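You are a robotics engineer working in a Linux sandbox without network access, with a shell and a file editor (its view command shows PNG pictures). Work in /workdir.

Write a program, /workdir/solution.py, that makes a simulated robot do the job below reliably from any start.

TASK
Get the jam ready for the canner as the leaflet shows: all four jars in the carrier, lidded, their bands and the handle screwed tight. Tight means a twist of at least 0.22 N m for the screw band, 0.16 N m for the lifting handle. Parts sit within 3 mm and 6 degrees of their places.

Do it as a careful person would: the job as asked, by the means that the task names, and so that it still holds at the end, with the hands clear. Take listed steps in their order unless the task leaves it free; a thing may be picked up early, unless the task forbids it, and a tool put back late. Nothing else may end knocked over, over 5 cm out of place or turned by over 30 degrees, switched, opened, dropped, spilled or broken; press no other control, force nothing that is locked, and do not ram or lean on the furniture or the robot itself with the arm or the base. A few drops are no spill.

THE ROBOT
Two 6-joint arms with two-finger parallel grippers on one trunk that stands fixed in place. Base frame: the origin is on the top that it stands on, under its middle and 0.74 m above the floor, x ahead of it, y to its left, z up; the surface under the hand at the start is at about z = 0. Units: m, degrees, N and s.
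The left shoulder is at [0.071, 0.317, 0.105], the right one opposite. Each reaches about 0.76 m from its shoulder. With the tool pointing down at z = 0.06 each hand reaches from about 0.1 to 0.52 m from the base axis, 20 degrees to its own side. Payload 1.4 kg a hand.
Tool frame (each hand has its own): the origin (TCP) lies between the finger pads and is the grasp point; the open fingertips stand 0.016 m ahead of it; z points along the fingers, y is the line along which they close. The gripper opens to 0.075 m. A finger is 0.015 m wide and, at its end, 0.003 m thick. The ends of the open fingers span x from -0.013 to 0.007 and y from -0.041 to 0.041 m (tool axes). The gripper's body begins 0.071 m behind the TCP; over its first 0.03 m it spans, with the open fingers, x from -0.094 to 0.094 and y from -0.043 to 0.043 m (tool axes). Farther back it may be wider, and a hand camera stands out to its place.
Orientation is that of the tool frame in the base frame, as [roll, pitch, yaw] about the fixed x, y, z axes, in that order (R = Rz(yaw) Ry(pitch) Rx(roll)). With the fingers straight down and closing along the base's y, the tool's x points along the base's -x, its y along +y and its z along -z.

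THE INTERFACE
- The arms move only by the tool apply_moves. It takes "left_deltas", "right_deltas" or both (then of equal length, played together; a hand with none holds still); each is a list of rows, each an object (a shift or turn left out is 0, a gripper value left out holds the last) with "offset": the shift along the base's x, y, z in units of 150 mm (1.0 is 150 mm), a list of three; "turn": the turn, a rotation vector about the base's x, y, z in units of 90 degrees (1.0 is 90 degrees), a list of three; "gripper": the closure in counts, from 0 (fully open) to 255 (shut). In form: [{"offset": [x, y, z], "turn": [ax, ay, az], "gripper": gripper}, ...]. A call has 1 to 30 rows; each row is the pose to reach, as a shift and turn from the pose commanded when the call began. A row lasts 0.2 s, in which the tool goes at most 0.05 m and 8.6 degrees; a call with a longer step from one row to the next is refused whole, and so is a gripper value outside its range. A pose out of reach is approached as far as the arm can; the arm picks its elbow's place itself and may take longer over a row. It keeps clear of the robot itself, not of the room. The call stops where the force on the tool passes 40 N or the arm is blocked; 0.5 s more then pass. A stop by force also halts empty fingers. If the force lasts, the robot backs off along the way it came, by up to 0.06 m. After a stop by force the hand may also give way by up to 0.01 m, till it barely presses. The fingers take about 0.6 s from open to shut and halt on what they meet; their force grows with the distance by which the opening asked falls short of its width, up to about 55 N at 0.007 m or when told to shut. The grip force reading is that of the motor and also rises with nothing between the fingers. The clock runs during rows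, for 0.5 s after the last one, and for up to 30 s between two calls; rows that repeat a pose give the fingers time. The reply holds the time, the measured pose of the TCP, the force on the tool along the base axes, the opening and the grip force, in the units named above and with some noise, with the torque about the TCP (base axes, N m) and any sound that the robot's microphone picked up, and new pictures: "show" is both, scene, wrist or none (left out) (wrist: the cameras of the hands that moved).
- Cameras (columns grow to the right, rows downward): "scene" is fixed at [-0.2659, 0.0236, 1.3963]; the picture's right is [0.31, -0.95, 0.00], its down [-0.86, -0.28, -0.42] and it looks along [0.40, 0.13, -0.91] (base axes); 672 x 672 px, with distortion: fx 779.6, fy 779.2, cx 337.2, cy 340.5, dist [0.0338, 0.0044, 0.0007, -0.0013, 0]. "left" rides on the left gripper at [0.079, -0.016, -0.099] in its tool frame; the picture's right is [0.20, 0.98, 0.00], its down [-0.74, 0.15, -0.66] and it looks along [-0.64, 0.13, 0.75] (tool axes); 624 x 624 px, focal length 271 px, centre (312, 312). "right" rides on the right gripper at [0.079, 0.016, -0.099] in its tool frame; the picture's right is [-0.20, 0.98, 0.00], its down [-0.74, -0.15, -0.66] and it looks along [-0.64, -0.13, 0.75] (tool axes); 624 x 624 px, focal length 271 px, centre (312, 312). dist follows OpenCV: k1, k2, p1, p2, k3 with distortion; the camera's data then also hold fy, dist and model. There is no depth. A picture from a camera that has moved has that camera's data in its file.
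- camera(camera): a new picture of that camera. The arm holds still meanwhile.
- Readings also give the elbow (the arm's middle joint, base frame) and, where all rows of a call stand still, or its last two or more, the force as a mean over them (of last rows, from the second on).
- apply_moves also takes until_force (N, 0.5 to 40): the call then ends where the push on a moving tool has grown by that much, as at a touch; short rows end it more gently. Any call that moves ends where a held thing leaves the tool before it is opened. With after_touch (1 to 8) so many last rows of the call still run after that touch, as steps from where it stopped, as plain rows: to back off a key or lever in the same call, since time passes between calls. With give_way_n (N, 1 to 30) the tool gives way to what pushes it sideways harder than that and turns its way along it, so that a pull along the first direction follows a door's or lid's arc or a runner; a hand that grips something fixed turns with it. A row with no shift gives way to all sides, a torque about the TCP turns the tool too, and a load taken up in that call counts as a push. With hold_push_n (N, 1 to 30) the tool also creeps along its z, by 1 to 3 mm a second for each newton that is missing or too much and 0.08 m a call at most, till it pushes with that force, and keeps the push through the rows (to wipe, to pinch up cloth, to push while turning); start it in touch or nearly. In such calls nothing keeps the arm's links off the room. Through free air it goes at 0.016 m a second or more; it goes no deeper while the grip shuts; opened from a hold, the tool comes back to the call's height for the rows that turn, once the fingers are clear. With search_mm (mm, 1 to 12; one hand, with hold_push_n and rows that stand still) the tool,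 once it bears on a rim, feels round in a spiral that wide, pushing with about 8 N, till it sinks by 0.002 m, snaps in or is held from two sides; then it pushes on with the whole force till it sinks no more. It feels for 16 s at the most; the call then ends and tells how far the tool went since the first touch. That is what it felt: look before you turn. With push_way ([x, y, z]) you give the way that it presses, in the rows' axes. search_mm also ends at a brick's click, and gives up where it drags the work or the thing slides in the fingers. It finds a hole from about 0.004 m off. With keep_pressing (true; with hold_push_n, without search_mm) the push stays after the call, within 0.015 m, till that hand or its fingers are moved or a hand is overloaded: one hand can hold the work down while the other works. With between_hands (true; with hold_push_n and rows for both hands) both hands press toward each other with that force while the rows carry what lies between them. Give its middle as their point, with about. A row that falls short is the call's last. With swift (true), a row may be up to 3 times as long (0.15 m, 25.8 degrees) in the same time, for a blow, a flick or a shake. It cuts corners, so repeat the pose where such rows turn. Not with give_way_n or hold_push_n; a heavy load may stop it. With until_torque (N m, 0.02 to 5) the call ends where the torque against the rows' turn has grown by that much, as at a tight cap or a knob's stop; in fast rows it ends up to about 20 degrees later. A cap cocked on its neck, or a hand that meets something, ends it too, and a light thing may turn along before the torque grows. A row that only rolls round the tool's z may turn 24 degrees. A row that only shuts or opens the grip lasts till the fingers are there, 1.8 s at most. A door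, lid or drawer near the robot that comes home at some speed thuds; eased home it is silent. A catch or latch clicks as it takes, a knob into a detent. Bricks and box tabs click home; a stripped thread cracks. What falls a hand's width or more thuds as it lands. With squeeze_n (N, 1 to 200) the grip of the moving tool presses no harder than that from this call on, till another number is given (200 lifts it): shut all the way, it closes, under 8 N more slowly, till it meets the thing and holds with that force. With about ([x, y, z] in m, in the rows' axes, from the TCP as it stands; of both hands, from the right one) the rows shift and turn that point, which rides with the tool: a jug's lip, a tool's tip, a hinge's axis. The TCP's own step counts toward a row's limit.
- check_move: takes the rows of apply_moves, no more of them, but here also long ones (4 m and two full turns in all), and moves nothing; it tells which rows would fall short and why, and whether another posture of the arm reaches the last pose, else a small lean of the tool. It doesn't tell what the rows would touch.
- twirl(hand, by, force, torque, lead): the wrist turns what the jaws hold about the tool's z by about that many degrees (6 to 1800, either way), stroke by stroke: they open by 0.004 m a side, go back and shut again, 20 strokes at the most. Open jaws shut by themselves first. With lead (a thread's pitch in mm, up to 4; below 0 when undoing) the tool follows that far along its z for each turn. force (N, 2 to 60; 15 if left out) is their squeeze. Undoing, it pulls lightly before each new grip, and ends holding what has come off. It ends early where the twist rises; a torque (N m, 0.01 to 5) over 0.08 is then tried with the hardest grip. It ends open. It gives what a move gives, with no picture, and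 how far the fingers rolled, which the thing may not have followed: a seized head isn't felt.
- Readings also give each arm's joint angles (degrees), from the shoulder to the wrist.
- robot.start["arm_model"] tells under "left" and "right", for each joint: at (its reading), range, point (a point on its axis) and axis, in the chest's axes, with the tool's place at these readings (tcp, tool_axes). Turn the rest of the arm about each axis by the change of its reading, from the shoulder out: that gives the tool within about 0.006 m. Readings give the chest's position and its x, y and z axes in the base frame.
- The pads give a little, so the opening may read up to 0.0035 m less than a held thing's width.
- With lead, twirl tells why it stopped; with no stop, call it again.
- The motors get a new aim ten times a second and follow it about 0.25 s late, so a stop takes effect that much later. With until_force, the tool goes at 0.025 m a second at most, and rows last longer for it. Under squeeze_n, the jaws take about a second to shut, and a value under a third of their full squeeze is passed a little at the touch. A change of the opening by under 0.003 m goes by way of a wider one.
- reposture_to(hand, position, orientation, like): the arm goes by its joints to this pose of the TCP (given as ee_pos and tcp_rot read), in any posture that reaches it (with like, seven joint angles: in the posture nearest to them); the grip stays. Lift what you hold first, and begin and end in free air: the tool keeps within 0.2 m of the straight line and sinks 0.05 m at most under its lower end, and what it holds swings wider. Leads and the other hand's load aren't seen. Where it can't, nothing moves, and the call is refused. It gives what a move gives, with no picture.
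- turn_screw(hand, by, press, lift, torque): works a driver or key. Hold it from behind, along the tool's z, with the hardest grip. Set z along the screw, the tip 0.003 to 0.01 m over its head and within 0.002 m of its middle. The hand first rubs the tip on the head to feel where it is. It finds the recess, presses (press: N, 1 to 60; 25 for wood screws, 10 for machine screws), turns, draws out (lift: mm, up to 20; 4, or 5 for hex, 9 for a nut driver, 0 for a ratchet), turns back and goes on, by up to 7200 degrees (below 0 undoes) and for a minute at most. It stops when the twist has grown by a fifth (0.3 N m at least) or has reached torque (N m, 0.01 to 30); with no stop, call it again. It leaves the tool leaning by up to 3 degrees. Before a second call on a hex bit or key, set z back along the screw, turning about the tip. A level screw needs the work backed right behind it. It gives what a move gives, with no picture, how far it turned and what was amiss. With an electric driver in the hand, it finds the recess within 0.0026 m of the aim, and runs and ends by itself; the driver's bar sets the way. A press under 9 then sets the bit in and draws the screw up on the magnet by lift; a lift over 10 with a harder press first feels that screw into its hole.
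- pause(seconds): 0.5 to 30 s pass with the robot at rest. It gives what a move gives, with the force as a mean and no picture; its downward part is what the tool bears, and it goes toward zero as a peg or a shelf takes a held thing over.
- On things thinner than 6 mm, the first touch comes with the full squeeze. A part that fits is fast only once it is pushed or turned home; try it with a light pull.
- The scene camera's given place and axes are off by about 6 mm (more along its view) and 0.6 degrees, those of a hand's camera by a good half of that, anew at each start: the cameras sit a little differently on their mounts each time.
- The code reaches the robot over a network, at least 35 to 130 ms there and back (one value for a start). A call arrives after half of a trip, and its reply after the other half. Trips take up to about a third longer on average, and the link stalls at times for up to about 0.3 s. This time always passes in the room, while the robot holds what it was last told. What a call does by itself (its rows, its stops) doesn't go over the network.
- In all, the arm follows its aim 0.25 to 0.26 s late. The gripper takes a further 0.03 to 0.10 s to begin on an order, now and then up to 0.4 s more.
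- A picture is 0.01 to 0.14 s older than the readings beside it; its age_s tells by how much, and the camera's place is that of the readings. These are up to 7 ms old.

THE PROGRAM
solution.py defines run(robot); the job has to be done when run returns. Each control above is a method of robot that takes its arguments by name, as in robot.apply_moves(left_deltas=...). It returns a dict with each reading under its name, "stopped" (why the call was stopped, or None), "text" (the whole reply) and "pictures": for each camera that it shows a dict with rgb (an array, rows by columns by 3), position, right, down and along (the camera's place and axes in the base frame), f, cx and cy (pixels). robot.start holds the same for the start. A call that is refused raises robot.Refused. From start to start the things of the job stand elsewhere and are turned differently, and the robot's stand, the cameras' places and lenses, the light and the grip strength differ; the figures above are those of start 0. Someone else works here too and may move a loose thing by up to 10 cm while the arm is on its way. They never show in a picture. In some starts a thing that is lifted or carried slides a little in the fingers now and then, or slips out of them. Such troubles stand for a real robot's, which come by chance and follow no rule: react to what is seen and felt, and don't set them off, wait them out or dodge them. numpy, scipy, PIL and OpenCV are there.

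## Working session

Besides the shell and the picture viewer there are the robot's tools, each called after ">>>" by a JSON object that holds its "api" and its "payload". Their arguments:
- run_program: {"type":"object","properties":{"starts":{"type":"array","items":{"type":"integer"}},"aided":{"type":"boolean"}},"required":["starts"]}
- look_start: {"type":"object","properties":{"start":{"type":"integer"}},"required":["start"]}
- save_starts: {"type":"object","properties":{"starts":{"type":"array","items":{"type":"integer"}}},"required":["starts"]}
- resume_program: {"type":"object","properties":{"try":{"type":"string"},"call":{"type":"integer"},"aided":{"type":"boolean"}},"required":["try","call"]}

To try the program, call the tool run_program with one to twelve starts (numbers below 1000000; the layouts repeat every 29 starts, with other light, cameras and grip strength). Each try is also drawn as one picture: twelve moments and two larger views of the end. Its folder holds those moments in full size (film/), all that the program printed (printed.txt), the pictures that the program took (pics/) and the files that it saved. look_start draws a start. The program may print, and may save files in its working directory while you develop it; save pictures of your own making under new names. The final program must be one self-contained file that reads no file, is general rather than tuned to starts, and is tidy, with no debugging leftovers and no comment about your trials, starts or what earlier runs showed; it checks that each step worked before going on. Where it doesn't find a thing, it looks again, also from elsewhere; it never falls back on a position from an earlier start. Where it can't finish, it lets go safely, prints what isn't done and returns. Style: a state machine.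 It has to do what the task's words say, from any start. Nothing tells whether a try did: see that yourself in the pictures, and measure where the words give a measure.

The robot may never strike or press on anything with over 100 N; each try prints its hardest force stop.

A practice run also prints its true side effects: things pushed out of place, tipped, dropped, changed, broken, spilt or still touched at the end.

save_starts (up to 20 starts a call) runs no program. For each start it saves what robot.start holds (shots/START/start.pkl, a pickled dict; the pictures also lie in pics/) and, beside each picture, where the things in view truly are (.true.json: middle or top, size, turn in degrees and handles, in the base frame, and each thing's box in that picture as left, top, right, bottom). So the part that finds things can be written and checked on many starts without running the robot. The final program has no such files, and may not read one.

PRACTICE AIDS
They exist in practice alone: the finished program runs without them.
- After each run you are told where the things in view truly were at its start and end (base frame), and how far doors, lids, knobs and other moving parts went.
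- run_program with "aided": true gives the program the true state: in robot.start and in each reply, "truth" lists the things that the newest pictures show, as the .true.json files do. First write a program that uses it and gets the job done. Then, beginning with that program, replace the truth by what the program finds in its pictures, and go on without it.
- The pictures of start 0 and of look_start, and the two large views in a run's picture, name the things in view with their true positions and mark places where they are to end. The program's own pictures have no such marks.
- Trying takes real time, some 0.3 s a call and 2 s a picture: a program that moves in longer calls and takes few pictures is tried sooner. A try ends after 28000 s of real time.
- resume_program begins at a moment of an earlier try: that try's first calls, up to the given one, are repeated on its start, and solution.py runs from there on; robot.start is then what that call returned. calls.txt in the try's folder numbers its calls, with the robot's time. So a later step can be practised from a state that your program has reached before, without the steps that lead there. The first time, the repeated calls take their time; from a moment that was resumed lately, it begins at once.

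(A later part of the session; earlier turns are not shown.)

```bash
cd /workdir/dev; cat s/f_job.py
```

```text
# ---------------------------------------------------------------- the job

MOST_ATTEMPTS, MOST_TROUBLES, MOST_ERRANDS, MOST_MAPS = 4, 30, 70, 3
MOST_IDLE_TWIST = 0.25
STILL_ROWS = 4      # the arm comes to rest before a picture


class Job:
    """The state machine: each state is a method that returns the next one."""

    def __init__(self, robot):
        self.robot, self.world = robot, World(robot)
        self.planner = Planner(self.world)
        self.errand, self.active, self.doubts = None, None, []
        self.troubles = self.errands = self.surveys = self.maps = self.given_up = 0
        self.calibrated = False

    def run(self):
        state = self.start
        while state:
            try:
                state = state()
            except (Trouble, self.robot.Refused) as trouble:
                print(f"{state.__name__}: {trouble}")
                self.troubles += 1
                self.planner.liked_roll = rad([0, 50, -50][self.troubles % 3])
                state = self.recover if self.troubles < MOST_TROUBLES + 2 * MOST_ATTEMPTS else self.report

    # -- moving and looking

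    def travel(self, arm, stance, **options):
        """Go to a stance by a clear route; the other arm makes way first."""
        world = self.world
        if self.active not in (None, arm):
            self.park()
        self.active = arm
        way = self.planner.route(arm, stance_of(arm, *arm.pose()), stance, world.held and (world.held, *world.in_hand()))
        if way is None:
            raise NoRoute(f"no clear route for the {arm.name} arm")
        world.belief.loosen(arm.errors[6:9], [0.0004] * 3)
        return arm.follow(way, **options)

    def park(self):
        self.travel(self.active, np.array([0.25, rad(65) * self.active.side, 0.24, 0, rad(25)]))
        self.active = None

    def observe(self, arm, reply):
        view = View(arm, reply["pictures"][arm.name])
        self.world.find_carrier(view)
        if self.calibrated and not self.world.held:
            self.world.map_table(view)
        return view

    def look_from(self, arm, stance):
        return self.observe(arm, self.travel(arm, stance, hold=STILL_ROWS, show="wrist"))

    def glance(self, arm, point, roll, **options):
        """Look at a point of the table from a lookout; None if no route leads there."""
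        try:
            return self.look_from(arm, self.planner.lookout(arm, point, roll, **options))
        except NoRoute:
            return None

    def rise(self, arm, height, **options):
        """Go straight up by that much, or as far as the arm reaches, and look."""
        stance = stance_of(arm, *arm.pose())
        pose = pose_of(arm, raised(arm, stance, stance[2] + height, spare=-0.5))
        return self.observe(arm, arm.line(*pose, hold=STILL_ROWS, show="wrist", **options))

    def tour(self, roll):
        """The views in which the two hands see the whole table, one after another."""
        for arm in sorted(self.world.arms, key=lambda arm: arm is not self.active):
            for radius, angle in ((0.2, -60), (0.55, -45), (0.55, 0), (0.2, 0), (0.2, 60), (0.55, 45)):
                yield self.glance(arm, arm.base + polar(radius, rad(angle) * arm.side + roll / 3), roll, height=0.25)

    def pose_for(self, foot, turned=0.0):
        """The tool's pose that has the held part upright with its foot there, and turned on clockwise by that much."""
        offset, turn = self.world.in_hand()
        axes = about(2, self.errand.place_heading - turned) @ turn.T
        return foot - axes @ offset, axes

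    def holds(self, arm, kind):
        return abs(arm.width - 2 * kind.radius + 0.001) < 0.004

    def shut_on(self, arm, kind, squeeze):
        arm.shut(squeeze)
        if not self.holds(arm, kind):
            raise Trouble(f"the jaws didn't close on the {kind.name}")

    def give_up(self, errand, doubt):
        """Leave a part on its seat as it is, and go on with the others."""
        self.doubts.append(f"a {errand.thing.kind.name} {doubt}")
        self.world.seated[errand.thing.kind].add(errand.seat)
        return self.choose

    def turn(self, angle, press=0.0, side=0.0, pace=rad(5)):
        """Turn the hand clockwise about the seated part's axis; with a press, that screws the part on."""
        errand, arm, kind = self.errand, self.errand.arm, self.errand.thing.kind
        height = max(kind.rest - kind.thread.pitch * errand.turned / rad(360), kind.home)
        foot = at(self.planner.target(errand), self.world.carried(*arm.pose())[0][2] if press else height)
        path = arm.joints(*self.pose_for(foot, np.linspace(0, angle, int(abs(angle) / pace) + 2 if angle else 6)[1:]))
        errand.place_heading -= angle
        errand.turned += max(angle, 0) if press else 0
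        arm.follow(path, seat_wrench(arm, kind, path[-1], press, side), hold=0)

    # -- states: finding things

    def start(self):
        for arm in self.world.arms:
            position, _ = arm.pose()
            arm.line(at(position, 0.21), attitude(bearing(position - arm.base), rad(25)))
        for self.active in self.world.arms:
            self.park()
        return self.seek_carrier

    def seek_carrier(self):
        for roll in rad([0, 50, -50]):
            if any(self.world.carrier_seen_in for _ in self.tour(roll)):
                return self.calibrate
        print("The carrier is nowhere to be seen.")
        return self.finish

    def calibrate(self):
        """Each hand looks at the carrier from several sides, which shows the errors of its arm."""
        for arm in sorted(self.world.arms, key=lambda arm: span(self.world.centre() - arm.base)):
            for roll, lean in ((0, None), (65, None), (0, rad(34)), (-65, None), (0, rad(9))):
                self.glance(arm, self.world.centre(), rad(roll), lean=lean)
        if not self.world.attuned:
            raise Trouble("the carrier's dots weren't made out")
        self.calibrated = True
        return self.survey

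    def survey(self):
        """Look the table over; while parts are missing, again from other sides."""
        for roll in rad([0, 55, -55]):
            for _ in self.tour(roll):
                if self.surveys and not self.world.missing():
                    return self.choose
            self.surveys += 1
            self.world.find_leaflet()
            if not self.world.missing():
                break
        self.given_up = self.world.missing()
        return self.choose

    def choose(self):
        kind = next((kind for kind in PARTS if self.world.empty_seats(kind)), None)
        self.errand, self.errands = None, self.errands + 1
        if kind is None or self.troubles >= MOST_TROUBLES or self.errands > MOST_ERRANDS:
            return self.finish
        if self.world.missing() > self.given_up:
            return self.survey
        self.errand = self.planner.errand(kind)
        if self.errand:
            return self.approach
        print(f"No {kind.name} is in sight and within reach.")
        self.world.loose, self.maps = [], self.maps + 1
        return self.survey if self.maps < MOST_MAPS else self.finish

    # -- states: one errand

    def approach(self):
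        """Go over the part and look, as it may have been moved; go lower and look till two looks agree."""
        errand, world = self.errand, self.world
        arm, thing, kind = errand.arm, errand.thing, errand.thing.kind
        planned = world.foot(thing)
        arm.open(opening(kind))
        for low in (False, True, True, True):
            foot = world.foot(thing)
            position, axes = grip_pose(kind, foot + UP * clear_of(kind), errand.pick_heading, errand.lean)
            world.belief.loosen(thing.index, [0.003, 0.003])
            if low:
                view = self.observe(arm, arm.line(position, axes, hold=STILL_ROWS, show="wrist"))
            else:
                view = self.look_from(arm, raised(arm, stance_of(arm, position, axes), max(0.165, position[2] + 0.04)))
            if thing.seen_in is not view:
                world.forget(thing)
                if world.missing() > self.given_up:
                    raise Trouble(f"the {kind.name} isn't where it was")
                return self.choose
            if span(world.foot(thing) - planned) > 0.012 or not self.planner.can_grip(errand):
                return self.choose
            if low and span(world.foot(thing) - foot) < 0.003:
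                break
        return self.grasp

    def grasp(self):
        errand, world = self.errand, self.world
        arm, kind = errand.arm, errand.thing.kind
        position, axes = grip_pose(kind, world.foot(errand.thing), errand.pick_heading, errand.lean)
        arm.settle(position + UP * clear_of(kind), axes, (0.002, 0.002, 0.005))
        arm.line(position, axes, step=0.008)
        arm.settle(position, axes, (0.0012, 0.0012, 0.0015))
        self.shut_on(arm, kind, kind.squeeze)
        world.take(arm, errand.thing)
        return self.regrip if errand.turned else self.lift

    def lift(self):
        arm, kind = self.errand.arm, self.world.held
        self.world.find_held(self.rise(arm, LIFT, step=0.005, wrench=[0, 0, kind.weight, 0, 0, 0]))
        return self.carry

    def carry(self):
        errand, world, arm, planned = self.errand, self.world, self.errand.arm, self.planner.target(self.errand)
        view = self.look_from(arm, stance_of(arm, *self.pose_for(planned + UP * errand.hover())))
        if not self.holds(arm, world.held):
            raise Trouble(f"the {world.held.name} has left the hand")
        world.find_held(view)
        unseen = errand.seat is not None and not errand.attempts and not world.dots_seen(view)
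        if unseen or span(self.planner.target(errand) - planned) > 0.012:
            raise Trouble("the carrier isn't seen where it was")
        return self.place

    def place(self):
        """Set the part down with a light press; its height tells whether it has gone in.

        After a miss, aim a little nearer or farther, the way in which the camera judges least well.
        """
        errand, world, arm = self.errand, self.world, self.errand.arm
        target = self.planner.target(errand) + polar((0, 0, 0.002, -0.002)[errand.misses % 4], errand.place_heading)
        above = self.pose_for(target + UP * (errand.hover() - 0.007))
        arm.line(*above, step=0.004)
        arm.settle(*above, (0.0007, 0.0007, 0.003) if errand.spot is None else (0.003,) * 3)
        arm.line(*self.pose_for(target + UP * (errand.hover() - 0.013)), step=0.003, hold=0)
        arm.line(*self.pose_for(target - UP * 0.001), step=0.003, rows=3, wrench=[0, 0, -3, 0, 0, 0])
        if errand.spot is None and world.carried(*arm.pose())[0][2] > target[2] + 0.005:
            errand.misses += 1
            raise Trouble(f"the {world.held.name} doesn't go in")
        return self.engage if errand.stroke else self.release

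    def engage(self):
        """Turn the part back on its thread to where the stroke begins, and grip it hard."""
        errand = self.errand
        self.turn(min(errand.place_heading - errand.stroke[0], 0), press=3)
        self.shut_on(errand.arm, errand.thing.kind, 200)
        return self.screw

    def screw(self):
        """One stroke of the free run."""
        errand, thread = self.errand, self.errand.thing.kind.thread
        self.turn(0, thread.press)
        self.turn(min(errand.place_heading - errand.stroke[1], errand.run_left()), thread.press)
        self.turn(0)
        return self.tug

    def tug(self):
        """The handle would topple if let go before its thread has caught: try it with a light pull."""
        errand, arm = self.errand, self.errand.arm
        if errand.thing.kind is HANDLE and not errand.caught:
            position, axes = arm.pose()
            arm.line(position + UP * 0.007, axes, step=0.003)
            if arm.pose()[0][2] > position[2] + 0.004:
                errand.turned, errand.misses = 0.0, errand.misses + 1
                raise Trouble("the handle's thread hasn't caught")
            errand.caught = True
            self.turn(0)
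        return self.regrip

    def regrip(self):
        """Open, go back to where the next stroke begins and grip again."""
        errand, arm, kind = self.errand, self.errand.arm, self.errand.thing.kind
        firm = errand.run_left() < 3 * STEP
        arm.open(opening(kind))
        self.world.hold(kind, UP * kind.pad, errand.lean)
        self.turn(errand.place_heading - (errand.firm_stroke if firm else errand.stroke)[0], pace=rad(7))
        self.shut_on(arm, kind, 200)
        return self.tighten if firm else self.screw

    def tighten(self):
        """One firm stroke, in short steps. In the first one the part still runs freely, which shows what the twist
        reads by itself at each heading; the part is tight once the twist stays well over that."""
        errand, arm, thread = self.errand, self.errand.arm, self.errand.thing.kind.thread
        load, rises, tight = (1 - 0.04 * errand.attempts) * np.array([thread.firm_press, errand.side]), [], False
        self.turn(0, *load * 2 / 3)
        while errand.place_heading - errand.firm_stroke[1] > STEP / 2 and not tight:
            self.turn(STEP, *load, pace=rad(3.5))
            rises.append(arm.moment[2] - errand.idle_twists.setdefault(len(rises), min(arm.moment[2], MOST_IDLE_TWIST)))
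            tight = max(sum(rises[-3:]) / 3, rises[-1] / 1.7) >= thread.tight
        self.turn(0)
        self.world.belief.loosen(self.world.carrier, CREEP / 2)
        if not tight and errand.turned < thread.free_run + rad(400):
            return self.regrip
        if not tight:
            self.doubts.append(f"a {errand.thing.kind.name} may not be screwed tight")
        return self.release

    def release(self):
        errand, arm = self.errand, self.errand.arm
        errand.let_go, self.world.held = True, None
        arm.line(*arm.pose(), rows=2, wrench=np.zeros(6))
        arm.open(opening(errand.thing.kind))
        return self.check

    def check(self):
        """Draw the hand up and see that the part sits straight on its seat; in doubt, look from other sides too."""
        errand, arm, kind = self.errand, self.errand.arm, self.errand.thing.kind
        view, there, places = self.rise(arm, clear_of(kind) + 0.015, step=0.01), False, []
        if errand.seat is None:
            return self.choose
        for roll in (None, 50, -50):
            view = self.glance(arm, self.planner.target(errand), rad(roll)) if roll else view
            foot = at(self.planner.target(errand), kind.home)
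            if view is None or not (errand.turned or view.shows(kind, foot)):
                continue
            there, measured = True, view.measure(RIMS[kind], foot) if kind in RIMS else (foot, False)
            if measured and not measured[1]:
                places.clear()
                break
            places += measured[:1] if measured else []
        if places:
            print(f"The {kind.name} sits crooked.")
            errand.thing = Thing(kind, self.world.belief.add(places[0][:2], [0.002, 0.002]), level=kind.home)
            return self.refit if errand.attempts < MOST_ATTEMPTS else self.give_up(errand, "may sit crooked")
        if there:
            self.world.seated[kind].add(errand.seat)
        else:
            print(f"The {kind.name} is not on its seat.")
        return self.choose

    # -- states: when something is amiss, and the end

    def refit(self):
        """Go back to a part that sits crooked, to place it anew or to screw it on further."""
        errand, arm, kind = self.errand, self.errand.arm, self.errand.thing.kind
        errand.pick_heading, errand.let_go = errand.place_heading, False
        errand.attempts += 1
        over = grip_pose(kind, self.world.foot(errand.thing) + UP * clear_of(kind), errand.pick_heading, errand.lean)
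        if measured := self.look_from(arm, stance_of(arm, *over)).measure(RIMS[kind], self.world.foot(errand.thing)):
            self.world.belief.x[errand.thing.index] = measured[0][:2]
        return self.grasp

    def recover(self):
        """After a trouble: screw on, or try again with the part in the hand, or put it down, or look for it."""
        errand, world = self.errand, self.world
        if errand is None or self.active is not errand.arm:
            if self.active:
                self.rise(self.active, 0.02)
            return self.finish if self.troubles >= MOST_TROUBLES else self.choose if self.calibrated else self.seek_carrier
        arm, kind = errand.arm, errand.thing.kind
        errand.attempts += 1
        self.planner.setbacks[kind, arm, errand.lean] += 1
        hopeful = errand.attempts < MOST_ATTEMPTS * (2 if kind.thread else 1) and self.troubles < MOST_TROUBLES
        if world.held and errand.turned:
            short = wrap(heading_and_lean(arm.pose()[1])[0] - errand.place_heading)
            errand.place_heading, errand.turned = errand.place_heading + short, errand.turned - max(short, 0)
            if hopeful:
                return self.tug
        elif world.held and self.holds(arm, kind):
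            view = self.rise(arm, errand.hover(), step=0.005, wrench=[0, 0, kind.weight, 0, 0, 0])
            world.find_held(view)
            if hopeful and errand.seat is not None and not world.dots_seen(view):
                self.glance(arm, world.centre(), 0.0, lean=errand.lean, height=0.25)
            self.errand = self.planner.redirect(errand, to_seat=hopeful and errand.seat is not None)
            return self.carry
        arm.wrench, world.held = np.zeros(6), None
        arm.open(opening(kind))
        if errand.let_go and hopeful:
            return self.check
        self.errand, below = None, at(arm.pose()[0], 0)
        self.rise(arm, clear_of(kind) + 0.015, step=0.01)
        if errand.turned:
            return self.give_up(errand, "may not be screwed tight")
        self.glance(arm, below, self.planner.liked_roll)
        return self.choose

    def finish(self):
        self.errand = None
        if self.active:
            self.park()
        return self.report

    def report(self):
        left = [f"{len(self.world.empty_seats(kind))} {kind.name}(s) not in place"
                for kind in PARTS if self.world.empty_seats(kind)] + self.doubts
        print("Not done: " + ", ".join(left) if left else "The jam is ready for the canner.")


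def run(robot):
    Job(robot).run()
```

```bash
cd /workdir/dev; cat s/c_view.py s/d_world.py
```

```text
# ---------------------------------------------------------------- seeing

CELL = 0.004
GRID = vector(*np.meshgrid(np.arange(-0.04, 0.8, CELL), np.arange(-0.9, 0.9, CELL), indexing="ij"), 0)
SIDES = polar(1, np.arange(48) * np.pi / 24)[:, :2]
EDGE_SPREAD = 0.35


def finger_corners(width, side):
    """The corners of one finger, in tool axes."""
    return np.array([[x, side * (width / 2 + y), z] for x, z, thickness in
                     ((0.007, 0.016, 0.004), (-0.009, 0.016, 0.004), (0.008, -0.071, 0.025), (-0.094, -0.071, 0.012))
                     for y in (0, thickness)])


def smooth(cells, size):
    return cv2.GaussianBlur(cells, (0, 0), size / CELL)


@dataclass
class Marks:
    """Points of a thing, and for each a line in the picture on which it was seen."""
    points: np.ndarray
    normals: np.ndarray
    offsets: np.ndarray
    noise: float
    on_outline: bool


class View:
    """One picture of a hand camera, with its colours taken against that of the table."""

    def __init__(self, arm, picture):
        self.arm, self.q = arm, arm.q + arm.slack
        arm.belief.reset(arm.jitter, np.zeros(6), [0.0004] * 3 + [0.0015] * 3)
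        self.focal, self.centre = picture["f"], np.array([picture["cx"], picture["cy"]]) - 0.5
        rgb = cv2.GaussianBlur(picture["rgb"].astype(np.float32), (0, 0), 0.7) + 4
        red, green, blue = rgb[::4, ::4].reshape(-1, 3).T
        teal = (green > 1.2 * red) & (blue > 1.15 * red) & (green > 60)
        if teal.mean() > 0.03:
            arm.table_colour = np.array([np.median(channel[teal]) for channel in (red, green, blue)], np.float32)
        self.rgb = rgb / arm.table_colour * np.float32([0.72, 1, 0.98])
        self.clear = self.past_the_hand()
        red, bright, blue = np.moveaxis(np.log(rgb / arm.table_colour), -1, 0)
        red, blue = red - bright, blue - bright
        grey = (red > 0.2) & (red < 0.47) & (abs(blue) < 0.17)
        colours = {"table": (red < 0.19) & (abs(blue) < 0.1) & (bright > -0.9), "red": (red > 0.47) & (blue > -0.22),
                   "gold": (red < 0.55) & (blue < -0.15), "wood": (red > 0.5) & (blue < -0.22),
                   "grey": grey & (bright > -0.6), "white": grey & (bright > 0.1),
                   "black": (red > 0.08) & (red < 0.5) & (abs(blue) < 0.2) & (bright < -0.3)}
        self.colours = {name: np.float32(mask) * self.clear for name, mask in colours.items()}

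    def past_the_hand(self):
        """The pixels that the hand doesn't hide."""
        clear = np.zeros(self.rgb.shape[:2], np.uint8)
        body = self.project(np.array([[0.008, 0.0, -0.064]]), self.arm.mount)[0, 1]
        clear[2:int(body), 2:-2] = 1
        for side in (1, -1):
            hull = cv2.convexHull(np.int32(self.project(finger_corners(self.arm.width, side), self.arm.mount)))
            cv2.fillConvexPoly(clear, hull, 0)
            cv2.polylines(clear, [hull], True, 0, 12)
        return np.float32(clear)

    def tool(self, x):
        position, axes = self.arm.pose(self.q, x)
        return position + x[..., self.arm.jitter[:3]], rot(x[..., self.arm.jitter[3:]]) @ axes

    def camera(self, x=None):
        x = self.arm.belief.x if x is None else x
        (position, axes), errors, (offset, turn) = self.tool(x), x[..., self.arm.errors], self.arm.mount
        return position + apply(axes, offset + errors[..., 9:12]), axes @ rot(errors[..., 12:15]) @ turn

    def project(self, points, camera=None):
        origin, axes = camera or self.camera()
        local = (points - origin[..., None, :]) @ axes
        return local[..., :2] / np.maximum(local[..., 2:], 1e-3) * self.focal + self.centre

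    @staticmethod
    def sample(image, pixels):
        return cv2.remap(image, np.float32(np.clip(pixels, -9, 9999)), None, cv2.INTER_LINEAR)

    def from_above(self, image, height):
        """An image laid out over GRID, as if all that it shows were at that height."""
        return self.sample(image, self.project(GRID + UP * height))

    def share(self, image, point, radius):
        """The mean of an image over a level disc."""
        disc = point + polar(radius * np.sqrt([[0.1], [0.3], [0.5], [0.7], [0.9]]), np.arange(12) * np.pi / 6)
        return self.sample(image, self.project(disc)).mean()

    def hints(self, kind):
        """Places on the table where the picture has a patch of this kind's colour and size."""
        mask = np.uint8(self.colours[kind.colour])
        cv2.drawContours(mask, cv2.findContours(mask, cv2.RETR_EXTERNAL, cv2.CHAIN_APPROX_SIMPLE)[0], -1, 1, cv2.FILLED)
        cells = np.mean([self.from_above(np.float32(mask), height) for _, height in kind.rings], 0)
        middle = smooth(cells, 0.55 * kind.radius)
        score = middle - smooth(cells, 1.3 * kind.radius)
        peaks = (score == cv2.dilate(score, np.ones((9, 9)))) & (middle > 0.3) & (score > 0.1)
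        return GRID[peaks][np.argsort(-score[peaks])]

    def trace(self, kind, foot, axes=np.eye(3), reach=0.3):
        """Follow the outline of a thing that is about there.

        Gives its marks and the share of the whole outline that was seen against its backdrop, or None.
        """
        rings = np.vstack([polar(radius, np.arange(96) * np.pi / 48, height) for radius, height in kind.rings])
        pixels = self.project(foot + rings @ axes.T)
        outermost = (pixels @ SIDES.T).argmax(0)
        points, pixels = rings[outermost], pixels[outermost]
        size = np.ptp(pixels, axis=0).min() / 2
        if not 5 < size < 260:
            return None
        contrasts = np.broadcast_to(kind.contrast, (len(kind.rings), 3))[outermost // 96]
        shape = np.c_[SIDES, np.ones(len(SIDES))]
        for steps in (int(np.clip(reach * size, 4, 14)), 3):
            along = np.arange(-2 * steps - 4, 2 * steps + 5)
            rays = pixels[:, None] + along[:, None] * SIDES[:, None]
            values = apply(self.sample(self.rgb, rays), contrasts)
            drop = (np.roll(values, 1, 1) - np.roll(values, -1, 1)) * (self.sample(self.clear, rays) > 0.99)
            drop[:, [0, -1]] = 0
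            moves = np.array(list(product(range(-steps, steps + 1), range(-steps, steps + 1),
                                          range(-steps // 2, steps // 2 + 1))))
            columns = np.int32(np.round(moves @ shape.T)) - along[0]
            move = moves[np.clip(drop, 0, 0.2)[np.arange(len(SIDES)), columns].sum(1).argmax()]
            ways = shape @ move
            pixels = pixels + move[:2] + move[2] * SIDES
        peak = np.where(abs(along - ways[:, None]) < 2.2, drop, -1).argmax(1).clip(1, len(along) - 2)
        before, top, after = (drop[np.arange(len(SIDES)), peak + k] for k in (-1, 0, 1))
        found = (top > 0.05) & (top >= np.maximum(before, after)) & (before != 0) & (after != 0)
        gaps = along[peak] + (after - before) / np.maximum(2 * (2 * top - before - after), 1e-6) - ways
        shape = np.c_[shape, SIDES[:, 0] * SIDES[:, 1], SIDES[:, 0] ** 2 - SIDES[:, 1] ** 2]
        for limit in (1.2, 0.8):
            if found.sum() < 12:
                return None
            found &= abs(gaps - shape @ np.linalg.lstsq(shape[found], gaps[found], rcond=0.05)[0]) < limit
        pixels = pixels + gaps[:, None] * SIDES
        behind = sum(self.sample(self.colours[name], (pixels + 4 * SIDES)[None])[0] for name in kind.backdrop)
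        return Marks(points[found], SIDES[found], (pixels * SIDES).sum(1)[found], 0.7, True), (found & (behind > 0.5)).mean()

    def collar(self, foot, axes=np.eye(3), reach=16, faintest=0.25):
        """The mark of the bright collar between socket and shaft, of a handle that is about there; or None."""
        middle, facing = foot + axes[:, 2] * COLLAR_HEIGHT, bearing(axes.T @ (self.camera()[0] - foot))
        shifts = np.array(list(product(np.arange(-reach, reach + 0.1, 0.5), repeat=2)))

        def steps(*sides):
            first, second = (self.sample(self.rgb[..., 0], self.project(middle + side.reshape(-1, 3) @ axes.T) + shifts[:, None])
                             for side in sides)
            return np.tanh(4 * np.log((first + 0.01) / (second + 0.01)))

        arc, flanks = facing + rad(np.arange(-60, 61, 15)), facing + rad([[-90], [90]])
        rims = np.minimum(steps(polar(0.0063, arc, 0), polar(0.007, arc, -0.0025)).mean(1),
                          steps(polar(0.0047, arc, 0.0013), polar(0.0035, arc, 0.0035)).mean(1))
        radii, heights = np.repeat([0.007, 0.004], 6), np.r_[np.linspace(-0.014, -0.002, 6), np.linspace(0.008, 0.028, 6)]
        scores = rims + 2 * abs(steps(polar(radii - 0.0006, flanks, heights), polar(radii + 0.0006, flanks, heights))).mean(1)
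        if rims[scores.argmax()] < faintest:
            return None
        return Marks(np.tile(UP * COLLAR_HEIGHT, (2, 1)), np.eye(2), self.project(middle[None])[0] + shifts[scores.argmax()], 0.6, False)

    def trace_part(self, kind, foot):
        """Trace a part on the table. A knob with a clear collar under it counts whatever lies behind it."""
        traced = self.trace(kind, foot)
        if kind is HANDLE and traced and len(traced[0].points) > 36 and self.collar(foot, reach=6, faintest=0.75):
            return traced[0], len(traced[0].points) / len(SIDES)
        return traced

    def misses(self, marks, foot, axes, camera, spread):
        """How far the marks of a thing at this pose lie off their lines; its outline seems wider by `spread` pixels."""
        pixels = self.project(foot[..., None, :] + marks.points @ undo(axes), camera)
        return ((pixels * marks.normals).sum(-1) + spread * marks.on_outline - marks.offsets) / marks.noise

    def measure(self, kind, foot):
        """Where a part that should stand at that place is, and whether that is crooked; None if it isn't made out."""
        traced = self.trace(kind, foot)
        if traced is None or len(traced[0].points) < 20:
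            return None
        fit, camera, middle = Belief(), self.camera(), UP * kind.grip_height
        index = fit.add(np.zeros(7), np.r_[[0.005] * 3, rad([5, 5, 0]), EDGE_SPREAD])
        fit.update(index, lambda x: self.misses(traced[0], foot + middle + x[:, :3] - rot(x[:, 3:6]) @ middle,
                                                rot(x[:, 3:6]), camera, x[:, 6:]))
        return foot + fit.x[:3], norm(fit.x[:3].clip([-1, -1, 0])) > 0.003 or norm(fit.x[3:5]) > rad(7)

    def shows(self, kind, foot):
        """Whether the colour of this kind is where a thing standing there would have it."""
        return self.share(self.colours[kind.colour], foot + UP * kind.grip_height, kind.radius) > kind.cover

    def spots(self):
        """The middles of small dark spots."""
        grey = self.rgb.mean(2)
        dark = 1 - grey / cv2.morphologyEx(grey, cv2.MORPH_CLOSE, cv2.getStructuringElement(cv2.MORPH_ELLIPSE, (23, 23)))
        _, labels, stats, _ = cv2.connectedComponentsWithStats(np.uint8((dark > 0.3) * self.clear))
        middles = []
        for label, (x, y, width, height, area) in enumerate(stats):
            if 4 < area < 300 and area > 0.55 * width * height and max(width, height) < 2.5 * min(width, height):
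                box = np.s_[y - 2:y + height + 2, x - 2:x + width + 2]
                spot = np.uint8(labels[box] == label)
                weights = np.clip(dark[box] / (dark[box] * spot).max() - 0.2, 0, 0.6) * cv2.dilate(spot, np.ones((3, 3)))
                sums = cv2.moments(weights)
                middles.append((sums["m10"] / sums["m00"] + x - 2, sums["m01"] / sums["m00"] + y - 2))
        return np.array(middles).reshape(-1, 2)


# ---------------------------------------------------------------- what stands where

CREEP = np.array([0.002, 0.002, rad(1.5)])    # how far the carrier may shift and turn under the work
ARM_PLAY = np.r_[rad([0.05, 0.1, 0.1, 0.2, 0.2, 0.2]), [0.0015] * 3, np.zeros(8)]


@dataclass(eq=False)
class Thing:
    """A loose part that stands at this level."""
    kind: Kind
    index: np.ndarray
    level: float = 0.0
    clearest: float = 0.0
    seen_in: View = None


class World:
    """The map of the table, kept up to date from the pictures."""

    def __init__(self, robot):
        self.belief = Belief()
        self.arms = [Arm(robot, name, self.belief) for name in ("left", "right")]
        self.arms[0].other, self.arms[1].other = self.arms[::-1]
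        self.carrier = self.belief.add(np.zeros(3), [1.0, 1.0, 1.0])   # x, y and turn
        self.grip = self.belief.add(np.zeros(6), np.zeros(6))          # the held part's place and turn in the hand
        self.spread = self.belief.add([0.0], [0.0])
        self.carrier_seen_in = self.held = self.leaflet = None
        self.attuned = set()    # the arms that have seen the carrier's dots
        self.loose, self.seated = [], {kind: set() for kind in PARTS}
        self.bare, self.paper = np.zeros(GRID.shape[:2], bool), np.zeros(GRID.shape[:2], bool)

    def foot(self, thing):
        return at(self.belief.x[thing.index], thing.level)

    def centre(self):
        return at(self.belief.x[self.carrier], 0)

    def seat(self, kind, number):
        """The point on the table under a part's place on the carrier."""
        turn = self.belief.x[self.carrier[2]] + (2 * number + 1) * np.pi / 4
        return self.centre() + polar(0 if kind is HANDLE else POCKET_CIRCLE, turn)

    def lane(self, heading):
        """The nearest heading from which the carrier's dots are seen between the jars."""
        return heading + wrap(4 * (self.belief.x[self.carrier[2]] - heading)) / 4

    def empty_seats(self, kind):
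        return [number for number in range(1 if kind is HANDLE else 4) if number not in self.seated[kind]]

    def missing(self):
        """How many parts are neither seated nor known on the table."""
        return sum(max(len(self.empty_seats(kind)) - len(self.parts(kind)), 0) for kind in PARTS)

    def parts(self, kind):
        return [thing for thing in self.loose if thing.kind is kind]

    def forget(self, thing):
        self.loose = [other for other in self.loose if other is not thing]

    def fit(self, view, marks, index, pose, play=None):
        """Take in the marks of a thing whose pose(states) rests on the states at index.

        With play they are beyond doubt: if they don't fit, the thing has crept by that much or the arm is a little off.
        """
        def residual(x):
            return view.misses(marks, *pose(x), view.camera(x), x[:, self.spread])

        self.belief.reset(self.spread, 0.0, EDGE_SPREAD)
        index = np.r_[view.arm.errors, view.arm.jitter, self.spread, index]
        return (self.belief.update(index, residual, gate=5) or play is not None
                and self.belief.update(index, residual, gate=4, play=np.r_[ARM_PLAY, np.zeros(6), EDGE_SPREAD, play]))

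    def dots_seen(self, view):
        return self.carrier_seen_in is view and view.arm in self.attuned

    def fit_standing(self, view, marks, index, play=None):
        return self.fit(view, marks, index, lambda x: (at(x[:, index], 0), np.eye(3)), play)

    def find_carrier(self, view):
        """By its dots if this arm has found them there before; else by its outline first."""
        spots = view.spots()
        if view.arm in self.attuned and self.fit_dots(view, self.match_dots(view, spots, np.zeros(1), 14)[0], 3):
            return
        known = [self.centre()] if self.carrier_seen_in else []
        traces = [(*traced, foot) for foot in known + list(view.hints(CARRIER)) if (traced := view.trace(CARRIER, foot))]
        if not traces:
            return
        marks, share, foot = max(traces, key=lambda trace: trace[1])
        if not (known and share > 0.25 and self.fit_standing(view, marks, self.carrier[:2], CREEP[:2] if share > 0.5 else None)):
            if share < 0.5:
                return
            self.belief.loosen(view.arm.errors, 3 * ARM_PLAY)
            self.belief.reset(self.carrier, np.r_[foot[:2], self.belief.x[self.carrier[2]]], [0.05, 0.05, 1.0])
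            self.fit_standing(view, marks, self.carrier[:2])
            self.attuned.clear()
        self.carrier_seen_in = view
        marks, change = self.match_dots(view, spots, rad(np.arange(-45, 45, 0.5)), 3)
        if len(marks.points) >= 2 * 5:
            if not self.attuned:
                self.belief.reset(self.carrier[2:], self.belief.x[self.carrier[2]] + change, rad(30))
            self.fit_dots(view, marks, 5)

    def match_dots(self, view, spots, changes, reach):
        """Lay the pattern over the spots, turned by one of the changes and shifted by up to `reach` pixels."""
        pattern = self.centre() + DOTS @ undo(about(2, self.belief.x[self.carrier[2]] + changes))
        ways = np.vstack([spots, [-99, -99]]) - view.project(pattern)[:, :, None]
        trials = np.vstack([np.argwhere(norm(ways, axis=-1) < reach), [0, 0, -1]])
        gaps = norm(ways[trials[:, 0]] - ways[tuple(trials.T)][:, None, None], axis=-1)[..., :-1]
        best = (np.clip(1 - gaps.min(-1, initial=9) / 4, 0, 1).sum(1) - norm(ways[tuple(trials.T)], axis=1) / 30).argmax()
        dots, matches = np.nonzero(gaps[best] < 3)
        return (Marks(np.repeat(DOTS[dots], 2, 0), np.tile(np.eye(2), (len(dots), 1)), spots[matches].ravel(), 0.3, False),
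                changes[trials[best, 0]])

    def fit_dots(self, view, marks, fewest):
        def pose(x):
            return at(x[:, self.carrier], 0), about(2, x[:, self.carrier[2]])

        count = len(marks.points) // 2
        if count < fewest or not self.fit(view, marks, self.carrier, pose, CREEP if count >= 5 else None):
            return False
        self.attuned.add(view.arm)
        self.carrier_seen_in = view
        return True

    def find_parts(self, view, kind):
        known, taken = self.parts(kind), []
        places = [foot for foot in [*map(self.foot, known), *view.hints(kind)]
                  if norm(foot - view.camera()[0]) < 0.5 and span(foot - self.centre()) > CARRIER.radius
                  and min(span(foot), *(span(foot - arm.base) for arm in self.arms)) > 0.07]
        traces = [(*traced, foot) for foot in places if (traced := view.trace_part(kind, foot))]
        for marks, share, foot in sorted(traces, key=lambda trace: -trace[1]):
            thing = next((thing for thing in known if span(self.foot(thing) - foot) < 0.055), None)
            if share < (0.25 if thing and len(marks.points) > 32 else 0.42) or any(span(foot - other) < 0.055 for other in taken):
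                continue
            taken.append(foot)
            marks.noise += 12 * (1 - share) ** 2
            if thing is None or not self.fit_standing(view, marks, thing.index):
                index = self.belief.add(foot[:2], [0.03, 0.03]) if share > (0.7 if thing else 0.55) else None
                if index is None or not self.fit_standing(view, marks, index, np.zeros(2) if thing else None):
                    continue
                if thing is None:
                    thing = Thing(kind, index)
                    self.loose.append(thing)
                thing.index = index
            if kind is HANDLE and (collar := view.collar(self.foot(thing))):
                self.fit_standing(view, collar, thing.index)
            thing.clearest, thing.seen_in = max(thing.clearest, share), view

    def map_table(self, view):
        """Note the parts in view, drop those whose place is seen empty or taken, and note where the table is bare."""
        for kind in PARTS:
            self.find_parts(view, kind)
        origin, table = view.camera()[0], view.colours["table"]
        self.loose = [thing for thing in self.loose if thing.seen_in is view or norm(self.foot(thing) - origin) > 0.45
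                      or view.share(table, self.foot(thing) + UP * thing.kind.grip_height, 0.7 * thing.kind.radius) < 0.8]
        self.loose = [thing for thing in self.loose if not any(
            other.clearest > thing.clearest and span(self.foot(other) - self.foot(thing)) < 0.035 for other in self.loose)]
        near = norm(GRID - origin, axis=-1) < 0.55
        self.bare |= near & (view.from_above(table, 0) > 0.9)
        self.paper |= near & (view.from_above(view.colours["grey"], 0) > 0.9)

    def find_leaflet(self):
        """Fit the leaflet's lower edge: paper behind it, bare table before it and at both ends."""
        signs = np.float32(self.paper & ~self.bare) - self.bare
        offsets = CELL * vector(*np.meshgrid(np.arange(-30, 31), np.arange(-66, 67), indexing="ij"), 0)
        best = 0.3
        for turn in rad(np.arange(-25, 26, 2.5)):
            depth, along, _ = np.moveaxis(offsets @ about(2, turn), -1, 0)
            strip = (abs(depth) < 0.025) & (abs(along) < LEAFLET_WIDTH / 2 + 0.04)
            pattern = np.float32(strip * np.where((depth > 0) & (abs(along) < LEAFLET_WIDTH / 2), 1, -1))
            score = cv2.filter2D(signs, -1, pattern, borderType=cv2.BORDER_CONSTANT) / strip.sum() * (GRID[..., 0] > 0.35)
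            if score.max() > best:
                best, self.leaflet = score.max(), (GRID.reshape(-1, 3)[score.argmax()], turn)

    def take(self, arm, thing):
        """The arm's jaws have closed on this part."""
        position, axes = arm.pose()
        point = axes.T @ (self.foot(thing) + UP * thing.kind.grip_height - position) * [1, 0, 1]
        self.hold(thing.kind, point, heading_and_lean(axes)[1])
        self.forget(thing)

    def hold(self, kind, point, lean):
        """A part is upright between jaws of that lean, with its gripped middle at this point in tool axes."""
        self.belief.reset(self.grip, np.r_[point, 0, lean, 0], np.r_[0.002, 0.0003, 0.002, rad([0.6, 0.6, 0])])
        self.held = kind

    def in_hand(self, x=None):
        """The held part's foot and axes in the tool's frame."""
        grip = (self.belief.x if x is None else x)[..., self.grip]
        axes = about(0, grip[..., 3]) @ DOWN @ about(1, grip[..., 4])
        return grip[..., :3] - axes[..., 2] * self.held.grip_height, axes

    def carried(self, position, axes, x=None):
        foot, turn = self.in_hand(x)
        return position + apply(axes, foot), axes @ turn

    def find_held(self, view):
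        """See how the held part sits in the hand; if not as thought, it has slid."""
        def pose(x):
            return self.carried(*view.tool(x), x)

        for slide, reach in ((0.0004, 0.1), (0.005, 0.35)):
            self.belief.loosen(self.grip, [0.0002 + slide / 2, 0, slide, 0, 0.004 + 6 * slide, 0])
            traced = view.trace(self.held, *pose(self.belief.x), reach)
            found = bool(traced) and len(traced[0].points) >= 12 and self.fit(view, traced[0], self.grip, pose)
            if self.held is HANDLE:
                collar = view.collar(*pose(self.belief.x))
                found = bool(collar) and self.fit(view, collar, self.grip, pose)
            if found:
                return True
        return False

    def posts(self, but=None):
        """What stands about, save at one place, as upright cylinders: x, y, radius and height."""
        posts = [(*self.foot(thing)[:2], thing.kind.radius, thing.kind.height) for thing in self.loose]
        posts += [(*self.seat(kind, number)[:2], kind.radius, kind.home + kind.height)
                  for kind in PARTS for number in self.seated[kind]]
        posts = [post for post in posts if but is None or span(np.array(post[:2]) - but[:2]) > 0.01]
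        return np.array(posts + [(0, 0, 0.065, 1), (*self.centre()[:2], CARRIER.radius, POCKET_TOP)])
```

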